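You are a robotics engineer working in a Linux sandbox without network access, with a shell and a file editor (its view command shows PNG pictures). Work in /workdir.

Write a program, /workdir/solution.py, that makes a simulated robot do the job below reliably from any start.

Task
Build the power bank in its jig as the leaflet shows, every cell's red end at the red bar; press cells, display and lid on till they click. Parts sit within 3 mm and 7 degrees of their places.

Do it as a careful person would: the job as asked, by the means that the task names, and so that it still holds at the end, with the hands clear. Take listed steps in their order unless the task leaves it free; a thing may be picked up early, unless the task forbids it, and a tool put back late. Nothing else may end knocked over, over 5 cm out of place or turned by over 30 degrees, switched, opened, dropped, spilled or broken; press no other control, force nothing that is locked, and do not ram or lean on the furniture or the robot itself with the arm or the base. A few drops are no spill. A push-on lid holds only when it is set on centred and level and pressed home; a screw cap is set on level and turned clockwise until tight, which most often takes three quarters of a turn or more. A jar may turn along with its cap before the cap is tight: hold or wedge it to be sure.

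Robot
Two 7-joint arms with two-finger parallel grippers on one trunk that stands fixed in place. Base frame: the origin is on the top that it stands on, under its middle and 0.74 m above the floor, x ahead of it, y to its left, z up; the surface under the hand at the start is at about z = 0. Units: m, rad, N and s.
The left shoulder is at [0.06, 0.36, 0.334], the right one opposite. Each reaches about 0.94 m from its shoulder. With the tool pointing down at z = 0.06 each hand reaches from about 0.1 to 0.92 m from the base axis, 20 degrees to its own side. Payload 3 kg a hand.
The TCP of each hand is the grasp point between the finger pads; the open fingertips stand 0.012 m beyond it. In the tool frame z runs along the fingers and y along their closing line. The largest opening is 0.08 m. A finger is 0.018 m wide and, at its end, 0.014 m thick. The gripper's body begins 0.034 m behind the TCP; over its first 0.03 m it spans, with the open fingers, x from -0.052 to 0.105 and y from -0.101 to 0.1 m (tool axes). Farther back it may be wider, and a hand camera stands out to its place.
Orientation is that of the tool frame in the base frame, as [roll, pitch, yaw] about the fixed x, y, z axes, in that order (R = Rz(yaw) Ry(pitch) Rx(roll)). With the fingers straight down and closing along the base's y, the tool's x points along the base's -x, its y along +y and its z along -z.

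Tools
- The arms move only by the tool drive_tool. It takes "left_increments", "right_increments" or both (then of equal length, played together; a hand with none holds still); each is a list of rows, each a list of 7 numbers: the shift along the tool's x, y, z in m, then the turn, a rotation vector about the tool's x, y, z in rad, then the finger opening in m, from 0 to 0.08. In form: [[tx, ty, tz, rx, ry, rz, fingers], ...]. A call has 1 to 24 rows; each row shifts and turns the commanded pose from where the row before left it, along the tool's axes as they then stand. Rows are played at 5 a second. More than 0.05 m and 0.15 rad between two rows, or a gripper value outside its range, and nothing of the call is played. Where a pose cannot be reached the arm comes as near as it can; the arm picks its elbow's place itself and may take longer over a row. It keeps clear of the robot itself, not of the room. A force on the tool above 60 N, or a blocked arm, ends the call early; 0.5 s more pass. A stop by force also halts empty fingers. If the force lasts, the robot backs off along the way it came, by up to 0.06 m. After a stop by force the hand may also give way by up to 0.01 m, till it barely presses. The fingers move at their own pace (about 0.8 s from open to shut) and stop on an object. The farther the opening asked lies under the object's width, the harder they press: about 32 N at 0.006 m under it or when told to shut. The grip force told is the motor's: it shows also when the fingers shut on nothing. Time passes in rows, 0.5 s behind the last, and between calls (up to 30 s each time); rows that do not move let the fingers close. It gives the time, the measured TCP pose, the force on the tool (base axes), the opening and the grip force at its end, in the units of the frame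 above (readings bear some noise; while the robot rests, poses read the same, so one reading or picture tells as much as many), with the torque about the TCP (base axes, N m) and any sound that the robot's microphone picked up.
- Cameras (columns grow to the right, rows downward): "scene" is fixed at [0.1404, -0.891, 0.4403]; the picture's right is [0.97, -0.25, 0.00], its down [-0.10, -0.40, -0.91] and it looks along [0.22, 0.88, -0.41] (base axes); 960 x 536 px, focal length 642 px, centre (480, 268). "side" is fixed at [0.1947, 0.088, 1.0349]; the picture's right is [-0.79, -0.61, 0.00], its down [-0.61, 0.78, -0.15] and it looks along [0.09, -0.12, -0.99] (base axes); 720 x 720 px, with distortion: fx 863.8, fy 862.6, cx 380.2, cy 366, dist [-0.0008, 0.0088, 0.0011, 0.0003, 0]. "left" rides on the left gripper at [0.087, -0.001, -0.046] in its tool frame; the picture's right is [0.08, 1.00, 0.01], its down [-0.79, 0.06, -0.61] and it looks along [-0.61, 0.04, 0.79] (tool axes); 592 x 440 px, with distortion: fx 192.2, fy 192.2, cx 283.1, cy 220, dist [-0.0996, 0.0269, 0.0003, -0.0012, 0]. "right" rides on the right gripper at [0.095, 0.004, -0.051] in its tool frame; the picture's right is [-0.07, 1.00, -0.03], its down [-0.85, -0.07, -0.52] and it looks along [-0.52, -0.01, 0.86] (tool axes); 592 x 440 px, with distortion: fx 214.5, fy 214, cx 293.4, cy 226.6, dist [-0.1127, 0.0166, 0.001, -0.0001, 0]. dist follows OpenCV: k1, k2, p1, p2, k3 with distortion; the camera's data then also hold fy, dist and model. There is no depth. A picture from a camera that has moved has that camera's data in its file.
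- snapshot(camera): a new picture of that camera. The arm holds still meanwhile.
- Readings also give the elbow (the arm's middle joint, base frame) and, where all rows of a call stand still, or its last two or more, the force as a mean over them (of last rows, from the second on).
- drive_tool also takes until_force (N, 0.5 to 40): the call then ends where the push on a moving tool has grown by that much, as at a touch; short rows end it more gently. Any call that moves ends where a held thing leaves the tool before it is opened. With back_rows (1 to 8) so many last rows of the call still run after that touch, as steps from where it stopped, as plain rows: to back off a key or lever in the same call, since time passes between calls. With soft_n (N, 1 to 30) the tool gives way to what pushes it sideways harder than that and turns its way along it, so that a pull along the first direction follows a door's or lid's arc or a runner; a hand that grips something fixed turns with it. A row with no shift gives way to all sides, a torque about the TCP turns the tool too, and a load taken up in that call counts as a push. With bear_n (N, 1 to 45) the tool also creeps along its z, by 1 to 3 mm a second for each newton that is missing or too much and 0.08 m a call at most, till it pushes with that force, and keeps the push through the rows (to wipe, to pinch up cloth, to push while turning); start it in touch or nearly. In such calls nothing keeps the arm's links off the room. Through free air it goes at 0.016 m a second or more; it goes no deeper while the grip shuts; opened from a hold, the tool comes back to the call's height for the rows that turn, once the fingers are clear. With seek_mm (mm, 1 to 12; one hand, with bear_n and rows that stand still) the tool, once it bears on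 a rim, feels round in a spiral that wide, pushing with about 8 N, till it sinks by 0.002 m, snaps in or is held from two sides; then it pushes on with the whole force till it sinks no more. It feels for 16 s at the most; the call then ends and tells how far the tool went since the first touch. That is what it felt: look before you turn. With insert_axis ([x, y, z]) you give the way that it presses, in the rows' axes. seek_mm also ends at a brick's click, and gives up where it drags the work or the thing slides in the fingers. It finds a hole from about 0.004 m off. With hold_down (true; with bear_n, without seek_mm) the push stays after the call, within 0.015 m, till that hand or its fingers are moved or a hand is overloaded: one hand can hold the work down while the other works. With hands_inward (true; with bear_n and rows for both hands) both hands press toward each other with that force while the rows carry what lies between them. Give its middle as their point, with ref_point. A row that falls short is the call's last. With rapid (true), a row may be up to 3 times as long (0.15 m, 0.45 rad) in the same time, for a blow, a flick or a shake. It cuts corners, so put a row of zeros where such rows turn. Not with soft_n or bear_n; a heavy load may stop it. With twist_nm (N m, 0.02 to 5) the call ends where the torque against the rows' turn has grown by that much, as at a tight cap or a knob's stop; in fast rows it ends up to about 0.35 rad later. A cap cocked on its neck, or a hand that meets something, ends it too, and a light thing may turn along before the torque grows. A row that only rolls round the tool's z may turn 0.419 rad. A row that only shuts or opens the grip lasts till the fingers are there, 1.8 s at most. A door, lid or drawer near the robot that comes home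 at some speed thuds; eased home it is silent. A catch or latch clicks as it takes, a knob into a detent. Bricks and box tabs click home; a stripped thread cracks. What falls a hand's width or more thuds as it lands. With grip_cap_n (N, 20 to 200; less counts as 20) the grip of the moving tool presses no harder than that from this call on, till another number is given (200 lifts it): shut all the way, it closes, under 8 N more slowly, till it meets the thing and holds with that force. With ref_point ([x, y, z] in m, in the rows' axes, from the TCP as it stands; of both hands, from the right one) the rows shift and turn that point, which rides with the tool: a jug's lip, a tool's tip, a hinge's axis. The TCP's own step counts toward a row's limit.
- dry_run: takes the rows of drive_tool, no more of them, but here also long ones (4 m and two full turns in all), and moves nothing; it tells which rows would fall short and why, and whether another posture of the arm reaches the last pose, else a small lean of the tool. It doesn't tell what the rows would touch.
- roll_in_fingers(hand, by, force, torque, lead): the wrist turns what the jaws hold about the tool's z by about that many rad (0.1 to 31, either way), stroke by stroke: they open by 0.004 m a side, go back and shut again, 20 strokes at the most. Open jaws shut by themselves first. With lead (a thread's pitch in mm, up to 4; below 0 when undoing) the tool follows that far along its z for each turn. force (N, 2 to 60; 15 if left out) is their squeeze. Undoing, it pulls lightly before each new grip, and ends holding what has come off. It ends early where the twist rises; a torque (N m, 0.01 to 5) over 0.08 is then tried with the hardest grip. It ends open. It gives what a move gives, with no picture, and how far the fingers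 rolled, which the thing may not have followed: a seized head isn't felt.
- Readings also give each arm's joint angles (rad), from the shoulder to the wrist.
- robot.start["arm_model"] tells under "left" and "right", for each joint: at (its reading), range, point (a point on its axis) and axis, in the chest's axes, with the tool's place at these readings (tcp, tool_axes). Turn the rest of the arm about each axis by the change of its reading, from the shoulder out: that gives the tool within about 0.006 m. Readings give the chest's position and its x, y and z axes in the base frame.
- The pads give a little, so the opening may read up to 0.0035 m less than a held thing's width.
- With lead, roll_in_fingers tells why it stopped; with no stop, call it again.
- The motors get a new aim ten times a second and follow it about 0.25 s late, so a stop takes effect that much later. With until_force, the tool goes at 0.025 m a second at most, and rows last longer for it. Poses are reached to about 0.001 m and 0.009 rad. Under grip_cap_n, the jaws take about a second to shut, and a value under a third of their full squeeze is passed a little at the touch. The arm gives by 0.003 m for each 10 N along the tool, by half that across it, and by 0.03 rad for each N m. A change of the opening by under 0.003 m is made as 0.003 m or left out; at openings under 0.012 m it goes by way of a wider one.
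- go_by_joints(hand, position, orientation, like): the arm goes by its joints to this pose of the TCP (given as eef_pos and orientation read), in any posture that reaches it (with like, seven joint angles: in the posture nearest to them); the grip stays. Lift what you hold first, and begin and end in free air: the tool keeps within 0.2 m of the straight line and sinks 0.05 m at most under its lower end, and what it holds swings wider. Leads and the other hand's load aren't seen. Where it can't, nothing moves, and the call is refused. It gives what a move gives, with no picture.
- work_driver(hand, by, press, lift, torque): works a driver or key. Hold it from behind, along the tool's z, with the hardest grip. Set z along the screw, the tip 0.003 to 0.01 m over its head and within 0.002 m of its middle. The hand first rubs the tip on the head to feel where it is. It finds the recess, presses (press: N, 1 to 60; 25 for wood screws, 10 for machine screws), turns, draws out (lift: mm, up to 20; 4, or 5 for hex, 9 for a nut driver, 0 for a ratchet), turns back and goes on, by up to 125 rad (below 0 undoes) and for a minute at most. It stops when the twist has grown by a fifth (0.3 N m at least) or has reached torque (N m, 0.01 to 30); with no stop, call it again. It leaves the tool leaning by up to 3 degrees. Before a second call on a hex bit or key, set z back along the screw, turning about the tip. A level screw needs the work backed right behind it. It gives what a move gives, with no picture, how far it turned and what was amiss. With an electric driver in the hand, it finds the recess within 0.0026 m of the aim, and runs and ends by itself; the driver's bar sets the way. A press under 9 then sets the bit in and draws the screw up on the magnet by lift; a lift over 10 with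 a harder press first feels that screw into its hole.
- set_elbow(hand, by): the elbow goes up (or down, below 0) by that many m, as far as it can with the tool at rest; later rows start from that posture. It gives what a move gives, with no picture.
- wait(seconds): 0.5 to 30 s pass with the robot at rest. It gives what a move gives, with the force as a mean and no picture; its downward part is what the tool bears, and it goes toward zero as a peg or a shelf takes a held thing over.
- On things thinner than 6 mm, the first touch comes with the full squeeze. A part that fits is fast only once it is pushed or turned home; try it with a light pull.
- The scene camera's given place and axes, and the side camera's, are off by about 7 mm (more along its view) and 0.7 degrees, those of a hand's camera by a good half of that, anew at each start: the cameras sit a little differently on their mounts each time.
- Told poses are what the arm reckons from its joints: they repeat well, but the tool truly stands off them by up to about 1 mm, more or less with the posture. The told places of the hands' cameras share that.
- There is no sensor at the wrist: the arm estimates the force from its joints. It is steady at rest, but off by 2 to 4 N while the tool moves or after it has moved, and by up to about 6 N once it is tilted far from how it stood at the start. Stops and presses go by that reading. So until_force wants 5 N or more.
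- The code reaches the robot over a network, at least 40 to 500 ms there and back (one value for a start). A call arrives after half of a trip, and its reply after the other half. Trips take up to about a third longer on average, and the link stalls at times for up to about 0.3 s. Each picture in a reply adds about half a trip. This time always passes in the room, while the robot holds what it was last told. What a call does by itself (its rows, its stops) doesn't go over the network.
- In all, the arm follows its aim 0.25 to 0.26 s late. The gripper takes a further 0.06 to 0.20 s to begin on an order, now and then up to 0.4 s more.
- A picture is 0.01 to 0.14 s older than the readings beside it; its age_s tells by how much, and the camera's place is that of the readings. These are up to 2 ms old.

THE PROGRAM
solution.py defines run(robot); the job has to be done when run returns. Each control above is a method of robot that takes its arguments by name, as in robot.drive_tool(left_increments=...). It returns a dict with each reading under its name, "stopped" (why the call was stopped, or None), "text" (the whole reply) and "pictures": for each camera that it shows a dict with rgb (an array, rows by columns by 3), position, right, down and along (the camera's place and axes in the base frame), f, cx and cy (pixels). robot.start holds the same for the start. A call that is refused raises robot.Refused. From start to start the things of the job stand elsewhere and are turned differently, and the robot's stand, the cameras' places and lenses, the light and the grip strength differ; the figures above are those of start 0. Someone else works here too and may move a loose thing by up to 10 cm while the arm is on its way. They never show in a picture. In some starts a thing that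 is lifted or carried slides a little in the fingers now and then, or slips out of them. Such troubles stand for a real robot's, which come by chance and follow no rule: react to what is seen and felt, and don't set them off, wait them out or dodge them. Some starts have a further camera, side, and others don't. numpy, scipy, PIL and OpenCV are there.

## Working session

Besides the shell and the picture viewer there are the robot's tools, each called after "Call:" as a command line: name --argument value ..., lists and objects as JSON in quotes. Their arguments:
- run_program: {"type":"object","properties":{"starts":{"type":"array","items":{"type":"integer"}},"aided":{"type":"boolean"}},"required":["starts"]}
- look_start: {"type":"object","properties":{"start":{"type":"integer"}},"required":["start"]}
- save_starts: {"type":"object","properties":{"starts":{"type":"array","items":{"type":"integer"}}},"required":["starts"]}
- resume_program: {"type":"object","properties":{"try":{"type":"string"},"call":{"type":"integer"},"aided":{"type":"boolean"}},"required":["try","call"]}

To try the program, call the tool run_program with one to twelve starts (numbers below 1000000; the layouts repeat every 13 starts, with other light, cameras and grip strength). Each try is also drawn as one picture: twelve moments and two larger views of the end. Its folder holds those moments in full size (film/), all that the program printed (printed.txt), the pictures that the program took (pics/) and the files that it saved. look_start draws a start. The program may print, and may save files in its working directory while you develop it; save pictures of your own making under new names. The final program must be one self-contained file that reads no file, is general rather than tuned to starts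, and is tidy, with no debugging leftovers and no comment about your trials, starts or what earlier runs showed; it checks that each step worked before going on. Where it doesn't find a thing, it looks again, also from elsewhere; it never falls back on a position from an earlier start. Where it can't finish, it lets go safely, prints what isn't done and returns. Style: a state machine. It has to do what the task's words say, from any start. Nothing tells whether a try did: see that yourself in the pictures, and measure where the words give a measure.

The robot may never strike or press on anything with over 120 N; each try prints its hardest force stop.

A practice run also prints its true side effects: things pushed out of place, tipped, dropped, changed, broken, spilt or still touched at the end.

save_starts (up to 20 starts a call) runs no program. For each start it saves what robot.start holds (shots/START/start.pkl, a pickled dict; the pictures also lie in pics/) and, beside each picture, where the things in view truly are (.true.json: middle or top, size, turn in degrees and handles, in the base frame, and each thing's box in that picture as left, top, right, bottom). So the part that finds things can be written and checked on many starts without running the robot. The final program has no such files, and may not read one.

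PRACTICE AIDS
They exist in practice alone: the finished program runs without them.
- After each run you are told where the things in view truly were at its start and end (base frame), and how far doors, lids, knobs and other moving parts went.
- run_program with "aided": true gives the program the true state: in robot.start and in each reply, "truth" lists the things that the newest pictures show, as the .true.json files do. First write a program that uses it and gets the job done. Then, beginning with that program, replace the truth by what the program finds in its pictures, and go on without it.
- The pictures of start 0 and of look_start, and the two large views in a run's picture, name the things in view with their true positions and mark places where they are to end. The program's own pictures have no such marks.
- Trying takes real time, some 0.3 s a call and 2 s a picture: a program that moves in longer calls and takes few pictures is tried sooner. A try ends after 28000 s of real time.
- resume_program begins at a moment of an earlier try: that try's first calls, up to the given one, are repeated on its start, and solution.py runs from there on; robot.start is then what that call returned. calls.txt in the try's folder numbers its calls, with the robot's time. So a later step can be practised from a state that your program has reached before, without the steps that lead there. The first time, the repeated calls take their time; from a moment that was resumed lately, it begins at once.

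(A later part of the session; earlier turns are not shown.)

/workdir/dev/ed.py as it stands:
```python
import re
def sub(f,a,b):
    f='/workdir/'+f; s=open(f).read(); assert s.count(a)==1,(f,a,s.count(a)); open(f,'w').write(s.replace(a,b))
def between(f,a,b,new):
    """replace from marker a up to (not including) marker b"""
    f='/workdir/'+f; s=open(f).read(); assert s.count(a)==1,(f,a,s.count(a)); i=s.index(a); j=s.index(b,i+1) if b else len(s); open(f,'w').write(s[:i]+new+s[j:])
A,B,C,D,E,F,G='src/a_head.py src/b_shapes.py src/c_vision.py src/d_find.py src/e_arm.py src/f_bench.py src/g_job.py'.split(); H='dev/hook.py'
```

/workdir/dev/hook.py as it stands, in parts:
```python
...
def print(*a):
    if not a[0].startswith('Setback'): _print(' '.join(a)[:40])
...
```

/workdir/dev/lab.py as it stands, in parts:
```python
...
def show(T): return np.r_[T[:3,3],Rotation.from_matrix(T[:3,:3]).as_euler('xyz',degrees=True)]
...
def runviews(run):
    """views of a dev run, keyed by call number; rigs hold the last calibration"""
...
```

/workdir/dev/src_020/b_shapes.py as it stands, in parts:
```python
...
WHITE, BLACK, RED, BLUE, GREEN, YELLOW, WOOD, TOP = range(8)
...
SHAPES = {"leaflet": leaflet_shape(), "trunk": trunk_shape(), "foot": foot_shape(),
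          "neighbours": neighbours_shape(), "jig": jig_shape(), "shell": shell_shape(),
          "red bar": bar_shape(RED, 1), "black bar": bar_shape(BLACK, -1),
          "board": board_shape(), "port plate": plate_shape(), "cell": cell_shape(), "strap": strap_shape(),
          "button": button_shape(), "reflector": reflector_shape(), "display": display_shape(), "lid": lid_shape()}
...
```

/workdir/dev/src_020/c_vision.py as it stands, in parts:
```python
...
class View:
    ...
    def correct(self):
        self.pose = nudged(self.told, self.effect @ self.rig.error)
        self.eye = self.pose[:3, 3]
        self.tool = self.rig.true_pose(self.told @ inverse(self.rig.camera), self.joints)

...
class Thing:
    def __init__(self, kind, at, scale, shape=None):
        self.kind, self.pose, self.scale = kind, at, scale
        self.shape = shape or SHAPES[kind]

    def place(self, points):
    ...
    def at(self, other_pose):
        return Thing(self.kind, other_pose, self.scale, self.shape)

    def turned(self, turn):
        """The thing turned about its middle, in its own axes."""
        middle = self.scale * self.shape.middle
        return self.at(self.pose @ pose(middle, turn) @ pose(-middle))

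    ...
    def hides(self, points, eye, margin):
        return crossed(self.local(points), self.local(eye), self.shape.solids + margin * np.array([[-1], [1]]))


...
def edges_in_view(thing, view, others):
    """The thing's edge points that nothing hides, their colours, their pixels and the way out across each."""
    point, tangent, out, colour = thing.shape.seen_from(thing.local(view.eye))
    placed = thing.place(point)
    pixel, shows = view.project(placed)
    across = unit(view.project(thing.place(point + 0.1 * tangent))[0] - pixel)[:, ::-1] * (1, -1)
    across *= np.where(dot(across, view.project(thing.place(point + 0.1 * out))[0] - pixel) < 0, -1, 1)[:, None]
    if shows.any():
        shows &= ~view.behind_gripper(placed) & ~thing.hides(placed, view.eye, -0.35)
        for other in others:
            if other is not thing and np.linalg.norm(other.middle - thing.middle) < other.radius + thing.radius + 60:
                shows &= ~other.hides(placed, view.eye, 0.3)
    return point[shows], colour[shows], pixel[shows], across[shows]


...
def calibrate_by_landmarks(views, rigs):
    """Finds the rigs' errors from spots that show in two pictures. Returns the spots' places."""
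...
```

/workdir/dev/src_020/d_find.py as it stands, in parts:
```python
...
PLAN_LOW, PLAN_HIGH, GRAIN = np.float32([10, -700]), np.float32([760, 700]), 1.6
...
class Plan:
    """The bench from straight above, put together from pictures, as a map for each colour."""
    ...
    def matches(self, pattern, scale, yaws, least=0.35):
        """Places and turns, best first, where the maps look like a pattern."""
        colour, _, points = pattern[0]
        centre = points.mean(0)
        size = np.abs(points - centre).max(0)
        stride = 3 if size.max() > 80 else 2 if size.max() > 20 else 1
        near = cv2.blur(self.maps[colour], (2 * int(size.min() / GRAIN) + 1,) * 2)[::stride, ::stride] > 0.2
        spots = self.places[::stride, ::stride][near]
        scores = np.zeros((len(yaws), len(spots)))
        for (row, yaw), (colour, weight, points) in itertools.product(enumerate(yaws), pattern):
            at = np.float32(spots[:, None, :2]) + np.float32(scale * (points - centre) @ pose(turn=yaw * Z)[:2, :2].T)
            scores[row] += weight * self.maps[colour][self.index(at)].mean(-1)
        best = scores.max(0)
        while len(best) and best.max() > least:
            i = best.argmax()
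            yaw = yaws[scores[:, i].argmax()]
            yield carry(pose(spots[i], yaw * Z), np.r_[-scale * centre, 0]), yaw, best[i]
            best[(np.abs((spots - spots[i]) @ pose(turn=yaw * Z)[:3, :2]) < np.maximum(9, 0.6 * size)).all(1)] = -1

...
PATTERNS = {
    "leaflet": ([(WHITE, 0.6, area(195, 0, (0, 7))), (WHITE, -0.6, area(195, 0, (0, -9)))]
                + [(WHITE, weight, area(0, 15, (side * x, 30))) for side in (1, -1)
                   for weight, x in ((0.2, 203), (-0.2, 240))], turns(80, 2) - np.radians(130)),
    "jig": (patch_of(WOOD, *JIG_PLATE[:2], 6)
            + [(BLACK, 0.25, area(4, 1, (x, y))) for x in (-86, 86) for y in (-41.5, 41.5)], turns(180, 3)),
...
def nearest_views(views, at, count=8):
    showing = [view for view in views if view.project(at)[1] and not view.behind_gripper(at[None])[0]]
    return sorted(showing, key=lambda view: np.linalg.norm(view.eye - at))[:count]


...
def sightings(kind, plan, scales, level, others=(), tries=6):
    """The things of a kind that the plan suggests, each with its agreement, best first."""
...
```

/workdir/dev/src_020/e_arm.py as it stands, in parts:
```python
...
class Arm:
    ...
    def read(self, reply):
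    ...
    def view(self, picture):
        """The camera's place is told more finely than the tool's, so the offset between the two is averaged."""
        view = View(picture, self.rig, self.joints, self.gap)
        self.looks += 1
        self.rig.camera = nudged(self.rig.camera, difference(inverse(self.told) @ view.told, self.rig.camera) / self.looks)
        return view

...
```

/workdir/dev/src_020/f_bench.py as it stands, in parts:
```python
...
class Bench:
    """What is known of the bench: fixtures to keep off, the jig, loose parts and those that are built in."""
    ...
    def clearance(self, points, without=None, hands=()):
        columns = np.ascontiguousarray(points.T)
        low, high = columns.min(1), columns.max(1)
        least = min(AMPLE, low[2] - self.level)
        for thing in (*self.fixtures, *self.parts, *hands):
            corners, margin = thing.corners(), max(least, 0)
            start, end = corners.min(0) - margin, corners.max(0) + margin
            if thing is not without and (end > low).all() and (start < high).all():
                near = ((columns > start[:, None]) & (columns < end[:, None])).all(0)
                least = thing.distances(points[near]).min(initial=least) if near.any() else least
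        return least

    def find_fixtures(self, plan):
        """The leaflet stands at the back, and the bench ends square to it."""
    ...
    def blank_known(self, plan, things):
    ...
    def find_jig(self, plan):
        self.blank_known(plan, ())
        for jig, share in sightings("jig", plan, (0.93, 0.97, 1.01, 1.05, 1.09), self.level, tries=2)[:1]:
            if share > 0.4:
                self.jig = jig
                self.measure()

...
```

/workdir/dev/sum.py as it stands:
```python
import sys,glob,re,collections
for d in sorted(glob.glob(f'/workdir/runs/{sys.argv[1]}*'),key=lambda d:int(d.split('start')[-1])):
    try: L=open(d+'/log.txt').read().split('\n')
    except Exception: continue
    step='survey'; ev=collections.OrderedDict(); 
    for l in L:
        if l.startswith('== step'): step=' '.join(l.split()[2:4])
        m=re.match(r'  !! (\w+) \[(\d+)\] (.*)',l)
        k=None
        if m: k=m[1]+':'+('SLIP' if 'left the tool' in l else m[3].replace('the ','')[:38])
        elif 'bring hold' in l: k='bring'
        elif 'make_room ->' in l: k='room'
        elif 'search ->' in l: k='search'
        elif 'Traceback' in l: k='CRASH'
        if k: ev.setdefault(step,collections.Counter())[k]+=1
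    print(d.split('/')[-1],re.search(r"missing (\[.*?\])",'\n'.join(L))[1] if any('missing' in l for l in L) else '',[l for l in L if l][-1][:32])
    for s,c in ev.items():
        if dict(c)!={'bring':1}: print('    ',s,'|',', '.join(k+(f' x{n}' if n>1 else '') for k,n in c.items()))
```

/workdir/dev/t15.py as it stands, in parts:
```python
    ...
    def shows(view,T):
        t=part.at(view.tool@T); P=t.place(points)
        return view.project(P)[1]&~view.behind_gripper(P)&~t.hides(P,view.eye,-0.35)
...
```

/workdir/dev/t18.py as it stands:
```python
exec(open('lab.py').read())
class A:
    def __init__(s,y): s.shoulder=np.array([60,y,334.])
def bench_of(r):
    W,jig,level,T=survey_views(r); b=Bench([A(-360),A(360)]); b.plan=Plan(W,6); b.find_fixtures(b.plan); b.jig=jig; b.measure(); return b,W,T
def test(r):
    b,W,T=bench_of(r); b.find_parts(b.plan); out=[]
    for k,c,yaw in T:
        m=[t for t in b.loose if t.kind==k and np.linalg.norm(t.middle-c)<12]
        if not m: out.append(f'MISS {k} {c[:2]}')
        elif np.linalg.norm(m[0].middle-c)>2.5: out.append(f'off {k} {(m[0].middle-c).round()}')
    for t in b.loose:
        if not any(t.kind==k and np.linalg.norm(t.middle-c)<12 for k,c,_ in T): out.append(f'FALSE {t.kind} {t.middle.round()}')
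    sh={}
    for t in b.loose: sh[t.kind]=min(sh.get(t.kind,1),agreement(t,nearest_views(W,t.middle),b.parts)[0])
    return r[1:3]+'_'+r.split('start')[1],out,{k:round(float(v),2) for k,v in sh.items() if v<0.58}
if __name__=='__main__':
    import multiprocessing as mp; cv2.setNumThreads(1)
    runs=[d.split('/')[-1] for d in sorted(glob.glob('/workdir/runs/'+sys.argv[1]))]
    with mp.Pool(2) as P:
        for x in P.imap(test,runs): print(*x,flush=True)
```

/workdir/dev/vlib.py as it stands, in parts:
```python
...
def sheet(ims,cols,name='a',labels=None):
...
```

```bash
cd /workdir; for k in 52 54 55 57 60 62; do echo "--- $k"; tail -5 runs/020_start$k/log.txt | cut -c1-220; tail -3 runs/020_start$k/printed.txt | cut -c1-200; tail -2 runs/020_start$k/calls.txt | cut -c1-150; done; ls runs/020_start57
```

```text
--- 52
  !! survey [80] the jig isn't in sight
  recover -> survey
  !! survey [160] the jig isn't in sight
  recover -> survey
    [167] go_by_joints
240 277.4 s drive_tool
241 277.5 s snapshot
--- 54
    [168] feel [-0.24 -0.34 -0.41] z 23.60 F [-1.5 -0.1 -0.7] gap 13.90
  grasp gap-width -1.00 hold [ 34.04   0.   -23.25   0.     0.01   0.  ]
  bring hold change [-0.12 -0.01 -0.    0.    0.    0.  ]
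    home 3 [ 0.16 -0.16  0.1  -1.91 -4.55 -1.02]
    [178] feel [ 0.66 -0.67 -0.3 ] z 29.49 F [-1.7  0.6  0.8] gap 1.20
182 248.1 s drive_tool
183 248.2 s snapshot
--- 55
  grasp gap-width -1.39 hold [ 20.54  -0.   -24.11   0.    -0.16  -0.  ]
    [172] sabotage left the tool at [401.  69.  63.]
  !! bring [172] the left arm was stopped: SABOTAGE: the held thing left the tool
  recover -> next_step
== step 1 red bar call 176 t 503 cpu 62 mb 374
187 249.1 s drive_tool
188 249.2 s snapshot
--- 57
    sight [124, 127] [10.9   0.35  0.17  0.   -0.    0.01] [0.49 0.49] foot 0.78
    sight [124, 127, 130] [-0.09  0.05 -0.33 -0.    0.    0.  ] [0.49 0.49 0.21] foot 0.45
  !! approach [130] the shell isn't where it was
  recover -> next_step
== step 0 shell call 132 t 458 cpu 59 mb 381
143 210.3 s drive_tool
144 210.6 s snapshot
--- 60
    sight [211, 214] [46.11 -6.32 -2.65 -0.01  3.32  0.52] [0.73 0.49] foot 6.85
    verdict False [47.79  4.46] felt False share 0.66
  !! check [214] the black bar sits askew
  recover -> next_step
== step 2 black bar call 216 t 525 cpu 69 mb 391
229 288.4 s drive_tool
230 288.5 s snapshot
--- 62
    sight [414, 417] [-10.97  -0.81   0.75  -0.01   2.31   0.42] [0.52 0.53] foot 8.21
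    verdict False [11.35  7.72] felt False share 0.53
  !! check [417] the shell sits askew
  recover -> next_step
== step 0 shell call 419 t 749 cpu 71 mb 421
430 470.2 s drive_tool
431 470.2 s snapshot
calls.txt
film
film.png
log.txt
pics
printed.txt
rigs.pkl
solution.py
state118.pkl
state132.pkl
views.pkl
```

```bash
cd /workdir; python dev/sum.py 020 | cut -c1-330
```

```text
020_start52      [167] go_by_joints
     survey | survey:jig isn't in sight x2
020_start53 [] END left 13 calls 1537 t 1674 {'
     1 red | bring:SLIP, search x5, room, bring, make_room:red bar lies where no hand gets at it x4
     2 black | approach:black bar isn't where it was, search, grasp:fingers didn't close on black bar, recover:right arm is cramped x11
     3 board | next_step:right arm is cramped, recover:right arm is cramped x14, finish:right hand has no clear way
020_start54 []     [178] feel [ 0.66 -0.67 -0.3
020_start55 [] == step 1 red bar call 176 t 503
     1 red | bring:SLIP
020_start56 [] END left 0 calls 2261 t 3711 {'d
     0 shell | bring:SLIP, search x4, grasp:shell has something beside it that fin x3, bring
     2 black | bring:SLIP, search, hand_over:other hand doesn't get at black bar, recover:it found no way there; nothing moved x11
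     3 board | bring:SLIP, search, bring
     4 port | bring:SLIP, search x5, room, bring, make_room:port plate lies where no hand gets at  x4
     7 cell | bring:SLIP, search:left arm was stopped: stopped in row 6, approach:left arm was stopped: stopped in row 5, grasp:cell has something beside it that fing, search, bring
     11 strap | room, bring, make_room:strap lies where no hand gets at it x5, search x5
     12 display | bring:SLIP, search, room, bring:left hand has no clear way x3, bring x2
     13 reflector | bring:SLIP, check:reflector sits askew, search x3, approach:reflector isn't where it was x2, make_room:reflector lies where no hand gets at i x2, search:no place to look from
     14 button | bring:SLIP, search, bring x53, insert:button doesn't go in x10
020_start57 [] == step 0 shell call 132 t 458 c
     0 shell | approach:shell isn't where it was
020_start58 [] END left 0 calls 2401 t 3742 {'d
     1 red | bring:SLIP
     2 black | bring:SLIP, search, bring
     5 cell | bring:SLIP, search x2, bring x2, check:cell isn't where it was
     6 cell | bring x10, insert:cell doesn't go in
     7 cell | bring x10, insert:cell doesn't go in
     8 cell | bring x5, insert:cell doesn't go in, recover:it found no way there; nothing moved x14
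     9 cell | bring x61, insert:cell doesn't go in x11, check:cell sits askew
     10 cell | bring x44, check:cell isn't where it was, search, approach:right hand has no clear way, insert:cell doesn't go in x8
     11 strap | bring:SLIP
     12 display | room, bring x2, bring:SLIP, search
     13 reflector | bring:SLIP, check:reflector sits askew, search, bring
     14 button | room, bring:right hand has no clear way, recover:it found no way there; nothing moved x14
020_start59 [] END left 0 calls 1265 t 2292 {'d
     0 shell | bring:SLIP, search, bring
     3 board | bring:SLIP
     4 port | bring:SLIP
     5 cell | bring:SLIP, search, bring
     12 display | bring:SLIP, search, bring
     13 reflector | bring:SLIP, check:reflector sits askew, search x5, make_room:reflector lies where no hand gets at i x3, room, approach:reflector isn't where it was
     14 button | bring:SLIP, check:button isn't where it was, search, bring x5, insert:button doesn't go in, recover:it found no way there; nothing moved x10
     15 lid | make_room:reflector lies where no hand gets at i x3, search x4, room, approach:reflector isn't where it was, bring x2
020_start60 ['display'] == step 2 black bar call 216 t 5
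     1 red | bring:SLIP
     2 black | bring:SLIP, check:black bar sits askew
020_start61 [] END left 0 calls 1226 t 1989 {'d
     0 shell | bring x3
     1 red | bring:SLIP
     4 port | bring:SLIP, search x5, grasp:port plate has something beside it tha x4, approach:port plate isn't where it was
     5 cell | bring:SLIP
     10 cell | approach:right arm was stopped: out of reach, bring
     12 display | room, bring x2, bring:SLIP, search
     13 reflector | room, bring x2, bring:SLIP, search
     14 button | approach:button isn't where it was x2, search x5, bring:SLIP, check:button isn't where it was, make_room:button lies where no hand gets at it x2
020_start62 [] == step 0 shell call 419 t 749 c
     0 shell | bring x30, insert:shell doesn't go in x5, check:shell sits askew
020_start63 [] END left 13 calls 2168 t 1343 {'
     0 shell | grasp:shell has something beside it that fin, search x2, bring:SLIP, check:shell isn't where it was, bring
     1 red | bring:SLIP, recover:left arm is cramped x14
     2 black | next_step:left arm is cramped, recover:left arm is cramped x14
     3 board | next_step:left hand has no clear way, recover:left arm is cramped x14, finish:left hand has no clear way
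```

```bash
free -m; nproc; cat /sys/fs/cgroup/memory.max /sys/fs/cgroup/memory.peak /sys/fs/cgroup/memory.events /sys/fs/cgroup/memory/memory.limit_in_bytes /sys/fs/cgroup/memory/memory.oom_control 2>/dev/null; dmesg 2>/dev/null | tail -5; df -h /workdir | tail -1; cd /workdir; for k in 52 54 55 57 60 62; do stat -c '%y' runs/020_start$k/log.txt; done; grep -h 'mb ' runs/020_start5[689]/log.txt | awk '{print $NF}' | sort -n | tail -1;  grep 'mb ' runs/020_start59/log.txt | tail -1
```

```text
               total        used        free      shared  buff/cache   available
Mem:            3983         374        3298          13         549        3609
Swap:              0           0           0
2
9223372036854771712
oom_kill_disable 0
under_oom 0
oom_kill 0
/dev/vda        252G   11G   71G  14% /
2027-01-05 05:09:42.574820890 +0000
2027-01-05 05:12:00.030827461 +0000
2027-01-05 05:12:41.254829432 +0000
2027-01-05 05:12:18.610828350 +0000
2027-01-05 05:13:01.935595032 +0000
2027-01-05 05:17:12.171838382 +0000
693
== step 16  call 1262 t 2290 cpu 543 mb 693
```

View /workdir/v/a.png

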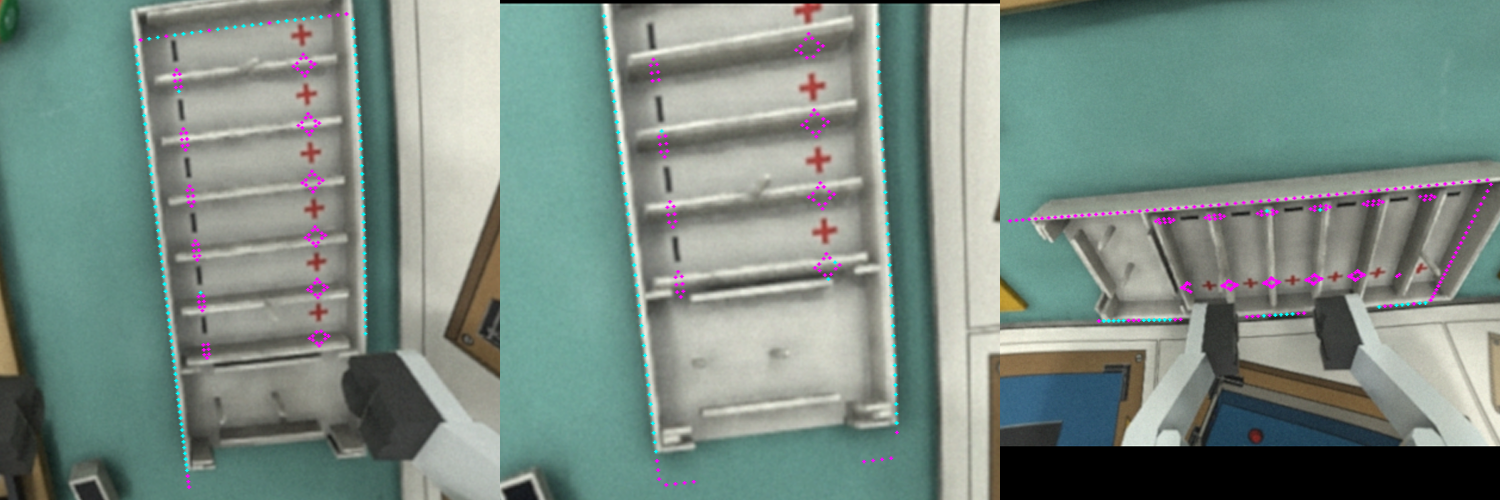

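```bash
cd /workdir && cat > /tmp/e.py <<'E'
exec(open('/workdir/dev/ed.py').read())
sub(C,'''    def __init__(self, kind, at, scale, shape=None):
        self.kind, self.pose, self.scale = kind, at, scale
        self.shape = shape or SHAPES[kind]
''','''    def __init__(self, kind, at, scale, shape=None, identity=None):
        self.kind, self.pose, self.scale = kind, at, scale
        self.shape = shape or SHAPES[kind]
        self.identity = identity or object()    # shared by the same thing at other poses
''')
sub(C,'return Thing(self.kind, other_pose, self.scale, self.shape)','return Thing(self.kind, other_pose, self.scale, self.shape, self.identity)')
sub(C,'''    def turned(self, turn):''','''    def besides(self, things):
        return [thing for thing in things if thing.identity is not self.identity]

    def turned(self, turn):''')
sub(C,'''        for other in others:
            if other is not thing and np.linalg.norm''','''        for other in thing.besides(others):
            if np.linalg.norm''')
sub(D,'''        for other in others:
            shows &= other is thing or ~other.hides(points, view.eye, 0.3)''','''        for other in thing.besides(others) if shows.any() else ():
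            shows &= ~other.hides(points, view.eye, 0.3)''')
sub(F,'(*self.fixtures, *self.parts, *hands)','(*self.fixtures, *(without.besides(self.parts) if without else self.parts), *hands)')
sub(F,'if thing is not without and (end > low)','if (end > low)')
E
python /tmp/e.py; cd dev; cat > t45.py <<'E'
exec(open('t18.py').read().split("def test")[0])
V,rigs=runviews('020_start52'); ns=list(V.S)[:30]; W=[V[n] for n in ns]; R=[W[0].rig,W[-1].rig]
for r in R: r.error=np.zeros(13)
for v in W: v.correct()
calibrate_by_landmarks(W,R); print([r.error[:6] for r in R])
b=Bench([A(-360),A(360)]); b.plan=Plan(W,6); b.find_fixtures(b.plan); b.blank_known(b.plan,())
print([(a,y,s) for a,y,s in itertools.islice(b.plan.matches(PATTERNS['jig'][0],1.01,PATTERNS['jig'][1],.1),5)])
S=sightings("jig", b.plan, (0.93, 0.97, 1.01, 1.05, 1.09), b.level, tries=2); print([(show(t.pose),t.scale,s) for t,s in S])
im=lambda m:np.dstack([(m*255).astype(np.uint8)[::-1,::-1]]*3)[100:,200:700].copy()
sheet([im(b.plan.maps[WOOD]),im(b.plan.maps[BLACK])]+[cv2.resize(v.raw,(500,369)) for v in nearest_views(W,np.array([300,-70,0.]),4)],3)
E
python t45.py
```

```text
[array([ 1.22,  0.44,  0.82,  0.  , -0.  , -0.  ]), array([-1.2 , -0.42, -2.63, -0.  ,  0.  ,  0.  ])]
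[(array([293.2, -28. ,   6. ]), np.float64(1.6755160819145565), np.float64(0.8849244862794876)), (array([ 365.2, -133.6,    6. ]), np.float64(2.9845130209103035), np.float64(0.8471485525369644)), (array([355.6, -95.2,   6. ]), np.float64(0.3141592653589793), np.float64(0.7854943349957466)), (array([ 288.4, -162.4,    6. ]), np.float64(1.7802358370342162), np.float64(0.7683171704411507)), (array([259.6, -47.2,   6. ]), np.float64(1.2042771838760873), np.float64(0.7651978731155396))]
[(array([296.24, -36.2 ,   2.84,  -0.18,  -0.14, -83.65]), 1.05, np.float64(0.1416382252559727)), (array([ 373.16, -136.02,    8.4 ,   -0.01,   -0.04,  170.44]), 1.05, np.float64(0.1196319018404908))]
```

View /workdir/v/a.png

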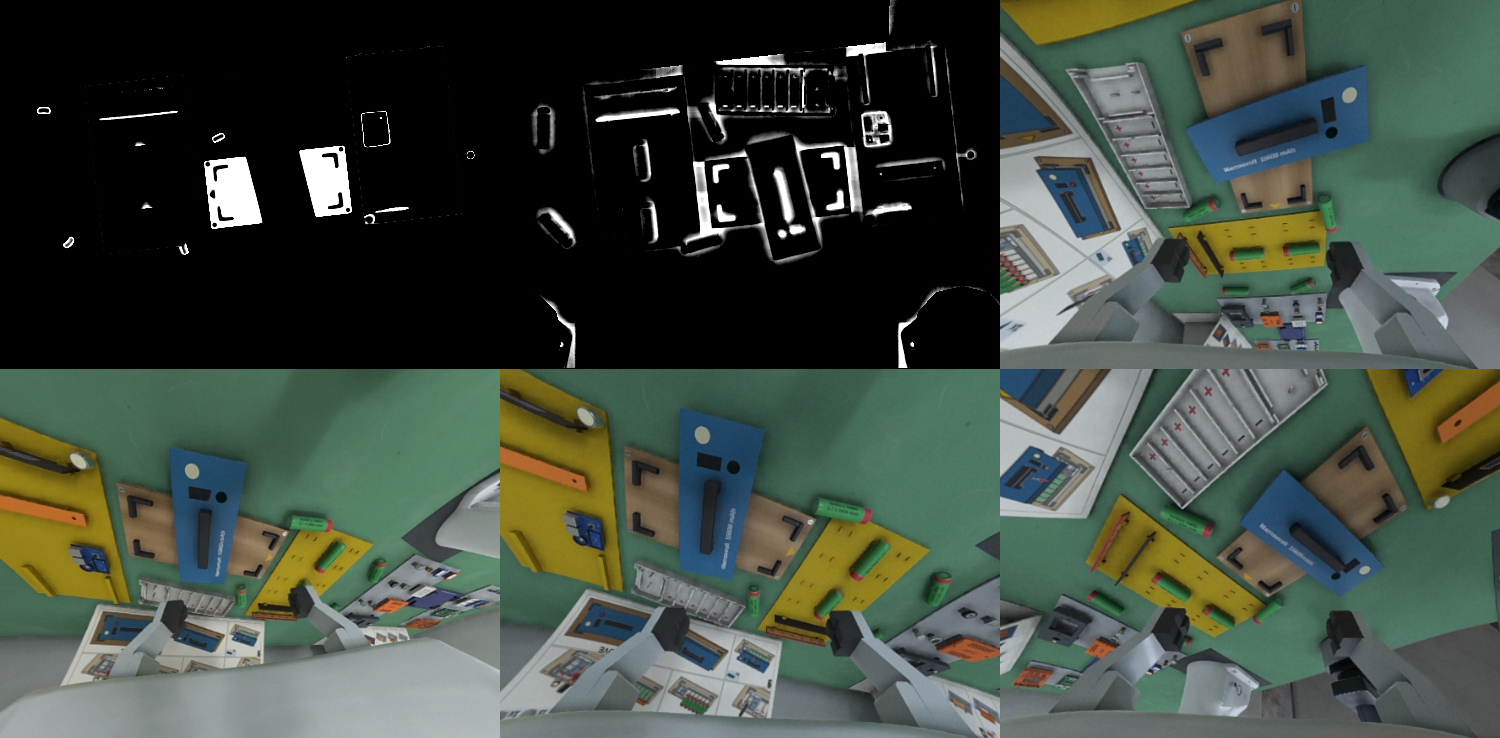

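```bash
cd /workdir && cat > /tmp/e.py <<'E'
exec(open('/workdir/dev/ed.py').read())
sub(D,'(2 * int(size.min() / GRAIN) + 1,) * 2)[::stride, ::stride] > 0.2','(2 * int(size.prod() ** 0.5 / GRAIN) + 1,) * 2)[::stride, ::stride] > 0.15')
sub(F,'self.level, tries=2)','self.level, tries=3)')
E
python /tmp/e.py; cd dev; python t45.py | tail -1; cd ..; grep -m1 -B14 -A22 'set_elbow' runs/020_start63/log.txt | cut -c1-250; echo; grep -m1 -B12 -A8 'set_elbow' runs/020_start53/log.txt | cut -c1-250
```

```text
[(array([298.6 , -65.71,   5.63,  -0.08,   0.14, -83.57]), 1.01, np.float64(0.6859163229228049)), (array([339.62, -64.1 ,   5.96,   0.04,  -0.04, 122.85]), 1.01, np.float64(0.08918296892980437))]
    sight [258, 261] [-2.6  -1.03  1.78 -0.    0.    0.27] [0.82 0.7 ] foot 4.05
    sight [258, 261, 264] [ 2.36 -0.01  0.02 -0.   -0.    0.03] [0.92 0.88 0.92] foot 4.07
    home 1 [-0.38  0.16  0.74 -0.75 -1.1   2.68]
  approach left grip 2 at -54 cost 5.2 drop 0.2 [462. 276.  22.] [-0.35 -0.01 -1.54] [-0.35 -0.01 -1.54]
    [266] feel [-0.27  0.46  0.06] z 22.28 F [1.7 3.7 0.7] gap 14.30
  grasp gap-width -1.17 hold [ 42.94  -0.   -41.52  -0.    20.09  -0.  ]
    [272] sabotage left the tool at [410. 205.  64.]
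  !! bring [272] the left arm was stopped: SABOTAGE: the held thing left the tool
    [276] dry left hand would fall short: row 1 (row 1: joint 5, 6, 7 at its end (1 is at the shoulder); short by 0.157 m and 1.047 rad; another posture of the arm reaches the last pose)
    [277] dry left hand would fall short: row 2, 3 (row 2: joint 5, 6 at its end (1 is at the shoulder); short by 0.173 m and 1.134 rad; another posture of the arm reaches the last pose)
    [278] dry left hand would fall short: row 2, 3 (row 2: joint 5, 6 at its end (1 is at the shoulder); short by 0.173 m and 1.134 rad; another posture of the arm reaches the last pose)
    [279] dry left hand would fall short: row 1 (row 1: joint 5, 6, 7 at its end (1 is at the shoulder); short by 0.157 m and 1.047 rad; another posture of the arm reaches the last pose)
    [280] dry left hand would fall short: row 2, 3 (row 2: joint 5, 6 at its end (1 is at the shoulder); short by 0.173 m and 1.134 rad; another posture of the arm reaches the last pose)
    [281] dry left hand would fall short: row 2, 3 (row 2: joint 5, 6 at its end (1 is at the shoulder); short by 0.173 m and 1.134 rad; another posture of the arm reaches the last pose)
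    [282] set_elbow
    [283] feel [-0.31 -0.84 -0.14] z 114.26 F [ 1.9  2.4 -1.9] gap 5.90
    [284] dry left hand would fall short: row 1 (row 1: joint 5, 6 at its end (1 is at the shoulder); short by 0.15 m and 1.047 rad; another posture of the arm reaches the last pose)
    [285] dry left hand would fall short: row 2, 3 (row 2: joint 5, 6 at its end (1 is at the shoulder); short by 0.17 m and 1.204 rad; another posture of the arm reaches the last pose)
    [286] dry left hand would fall short: row 2, 3 (row 2: joint 5, 6 at its end (1 is at the shoulder); short by 0.17 m and 1.204 rad; another posture of the arm reaches the last pose)
    [287] set_elbow
    [288] feel [-0.52 -0.37  0.16] z 122.36 F [1.3 1.6 0.1] gap 5.90
    [289] dry left hand would fall short: row 1 (row 1: joint 5, 6 at its end (1 is at the shoulder); short by 0.152 m and 1.134 rad; another posture of the arm reaches the last pose)
    [290] dry left hand would fall short: row 2, 3 (row 2: joint 5, 6 at its end (1 is at the shoulder); short by 0.173 m and 1.292 rad; another posture of the arm reaches the last pose)
    [291] dry left hand would fall short: row 2, 3 (row 2: joint 5, 6 at its end (1 is at the shoulder); short by 0.173 m and 1.292 rad; another posture of the arm reaches the last pose)
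    [292] set_elbow
    [293] feel [0.55 0.   0.05] z 130.35 F [1.  2.1 1.1] gap 5.90
    [294] dry left hand would fall short: row 1 (row 1: joint 5, 6 at its end (1 is at the shoulder); short by 0.153 m and 1.204 rad; another posture of the arm reaches the last pose)
    [295] dry left hand would fall short: row 2, 3 (row 2: joint 5, 6 at its end (1 is at the shoulder); short by 0.189 m and 1.484 rad; another posture of the arm reaches the last pose)
    [296] dry left hand would fall short: row 2, 3 (row 2: joint 5, 6 at its end (1 is at the shoulder); short by 0.189 m and 1.484 rad; another posture of the arm reaches the last pose)
    [297] set_elbow
    [298] feel [-0.75 -0.09  0.24] z 138.44 F [0.9 1.5 0.4] gap 5.90
    [299] dry left hand would fall short: row 1 (row 1: joint 5, 6 at its end (1 is at the shoulder); short by 0.154 m and 1.239 rad; another posture of the arm reaches the last pose)
    [300] dry left hand would fall short: row 1, 2, 3 (row 1: joint 5, 6 at its end (1 is at the shoulder); short by 0.02 m and 0.0 rad; another posture of the arm reaches the last pose)
    [301] dry left hand would fall short: row 1, 2, 3 (row 1: joint 5, 6 at its end (1 is at the shoulder); short by 0.02 m and 0.0 rad; another posture of the arm reaches the last pose)
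    [302] set_elbow
    [303] feel [-0.09 -0.23 -0.39] z 146.01 F [0.4 5.2 0.5] gap 5.90
    [304] dry left hand would fall short: row 1 (row 1: joint 5, 6 at its end (1 is at the shoulder); short by 0.158 m and 1.344 rad; another posture of the arm reaches the last pose)

    sight [381, 384] [-99.37   3.85  -2.98  -0.     0.     0.14] [0.05 0.03] foot -0.00
    sight [381, 384, 387] [-0.96  1.25  3.61  0.04  2.96 -1.38] [0.08 0.09 0.27] foot 0.00
    home 2 [ 0.12 -0.17  0.26  3.28  0.45 -4.88]
  approach right grip 2 at 0 cost 1.2 drop 0.0 [ 321. -292.   23.] [-0.    0.05  3.18] [ 0.   -0.    1.63]
    [390] feel [-0.12 -0.25  0.05] z 22.82 F [ 1.4 -1.4  1.2] gap 14.40
  !! grasp [392] the fingers didn't close on the black bar
    [396] dry right hand would fall short: row 1, 2 (row 1: joint 5, 6 at its end (1 is at the shoulder); short by 0.057 m and 0.628 rad; another posture of the arm reaches the last pose)
    [397] dry right hand would fall short: row 2, 3, 4 (row 2: joint 5, 6 at its end (1 is at the shoulder); short by 0.107 m and 1.257 rad; another posture of the arm reaches the last pose)
    [398] dry right hand would fall short: row 2, 3, 4 (row 2: joint 5, 6 at its end (1 is at the shoulder); short by 0.087 m and 1.012 rad; another posture of the arm reaches the last pose)
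    [399] dry right hand would fall short: row 1, 2 (row 1: joint 5, 6 at its end (1 is at the shoulder); short by 0.057 m and 0.628 rad; another posture of the arm reaches the last pose)
    [400] dry right hand would fall short: row 2, 3, 4 (row 2: joint 5, 6 at its end (1 is at the shoulder); short by 0.107 m and 1.257 rad; another posture of the arm reaches the last pose)
    [401] dry right hand would fall short: row 2, 3, 4 (row 2: joint 5, 6 at its end (1 is at the shoulder); short by 0.087 m and 1.012 rad; another posture of the arm reaches the last pose)
    [402] set_elbow
    [403] feel [-0.15  0.53  0.03] z 72.93 F [-0.6  0.2  0.9] gap 6.00
    [404] dry right hand would fall short: row 1, 2 (row 1: joint 5, 6 at its end (1 is at the shoulder); short by 0.063 m and 0.768 rad; another posture of the arm reaches the last pose)
    [405] dry right hand would fall short: row 2, 3, 4 (row 2: joint 5, 6 at its end (1 is at the shoulder); short by 0.111 m and 1.361 rad; another posture of the arm reaches the last pose)
    [406] dry right hand would fall short: row 2, 3, 4 (row 2: joint 5, 6 at its end (1 is at the shoulder); short by 0.103 m and 1.257 rad; another posture of the arm reaches the last pose)
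    [407] set_elbow
    [408] feel [ 0.01 -0.7  -0.27] z 80.73 F [-2.   0.5  1.2] gap 6.00
    [409] dry right hand would fall short: row 1, 2 (row 1: joint 5, 6 at its end (1 is at the shoulder); short by 0.081 m and 1.012 rad; another posture of the arm reaches the last pose)
    [410] dry right hand would fall short: row 2, 3, 4 (row 2: joint 5, 6 at its end (1 is at the shoulder); short by 0.119 m and 1.501 rad; another posture of the arm reaches the last pose)
```

```bash
cd /workdir && wc src/*.py && cat mk.sh
```

```text
    74    246   1799 src/a_head.py
   396   2502  17789 src/b_shapes.py
   432   2803  22613 src/c_vision.py
   273   1935  15040 src/d_find.py
   168    854   7756 src/e_arm.py
   333   2721  20077 src/f_bench.py
   593   3317  30000 src/g_job.py
  2269  14378 115074 total
#!/bin/bash
# ./mk.sh [until] [resume state file]   -> dev solution;   ./mk.sh final -> clean solution
cd /workdir
if [ "$1" = final ]; then cat src/*.py > solution.py; else cat src/*.py dev/hook.py > solution.py; echo "UNTIL=${1:-99}; RESUME='$2'" >> solution.py; [ -n "$3" ] && cat $3 >> solution.py; fi
python -c "exec(open('solution.py').read())" && wc -l solution.py
```

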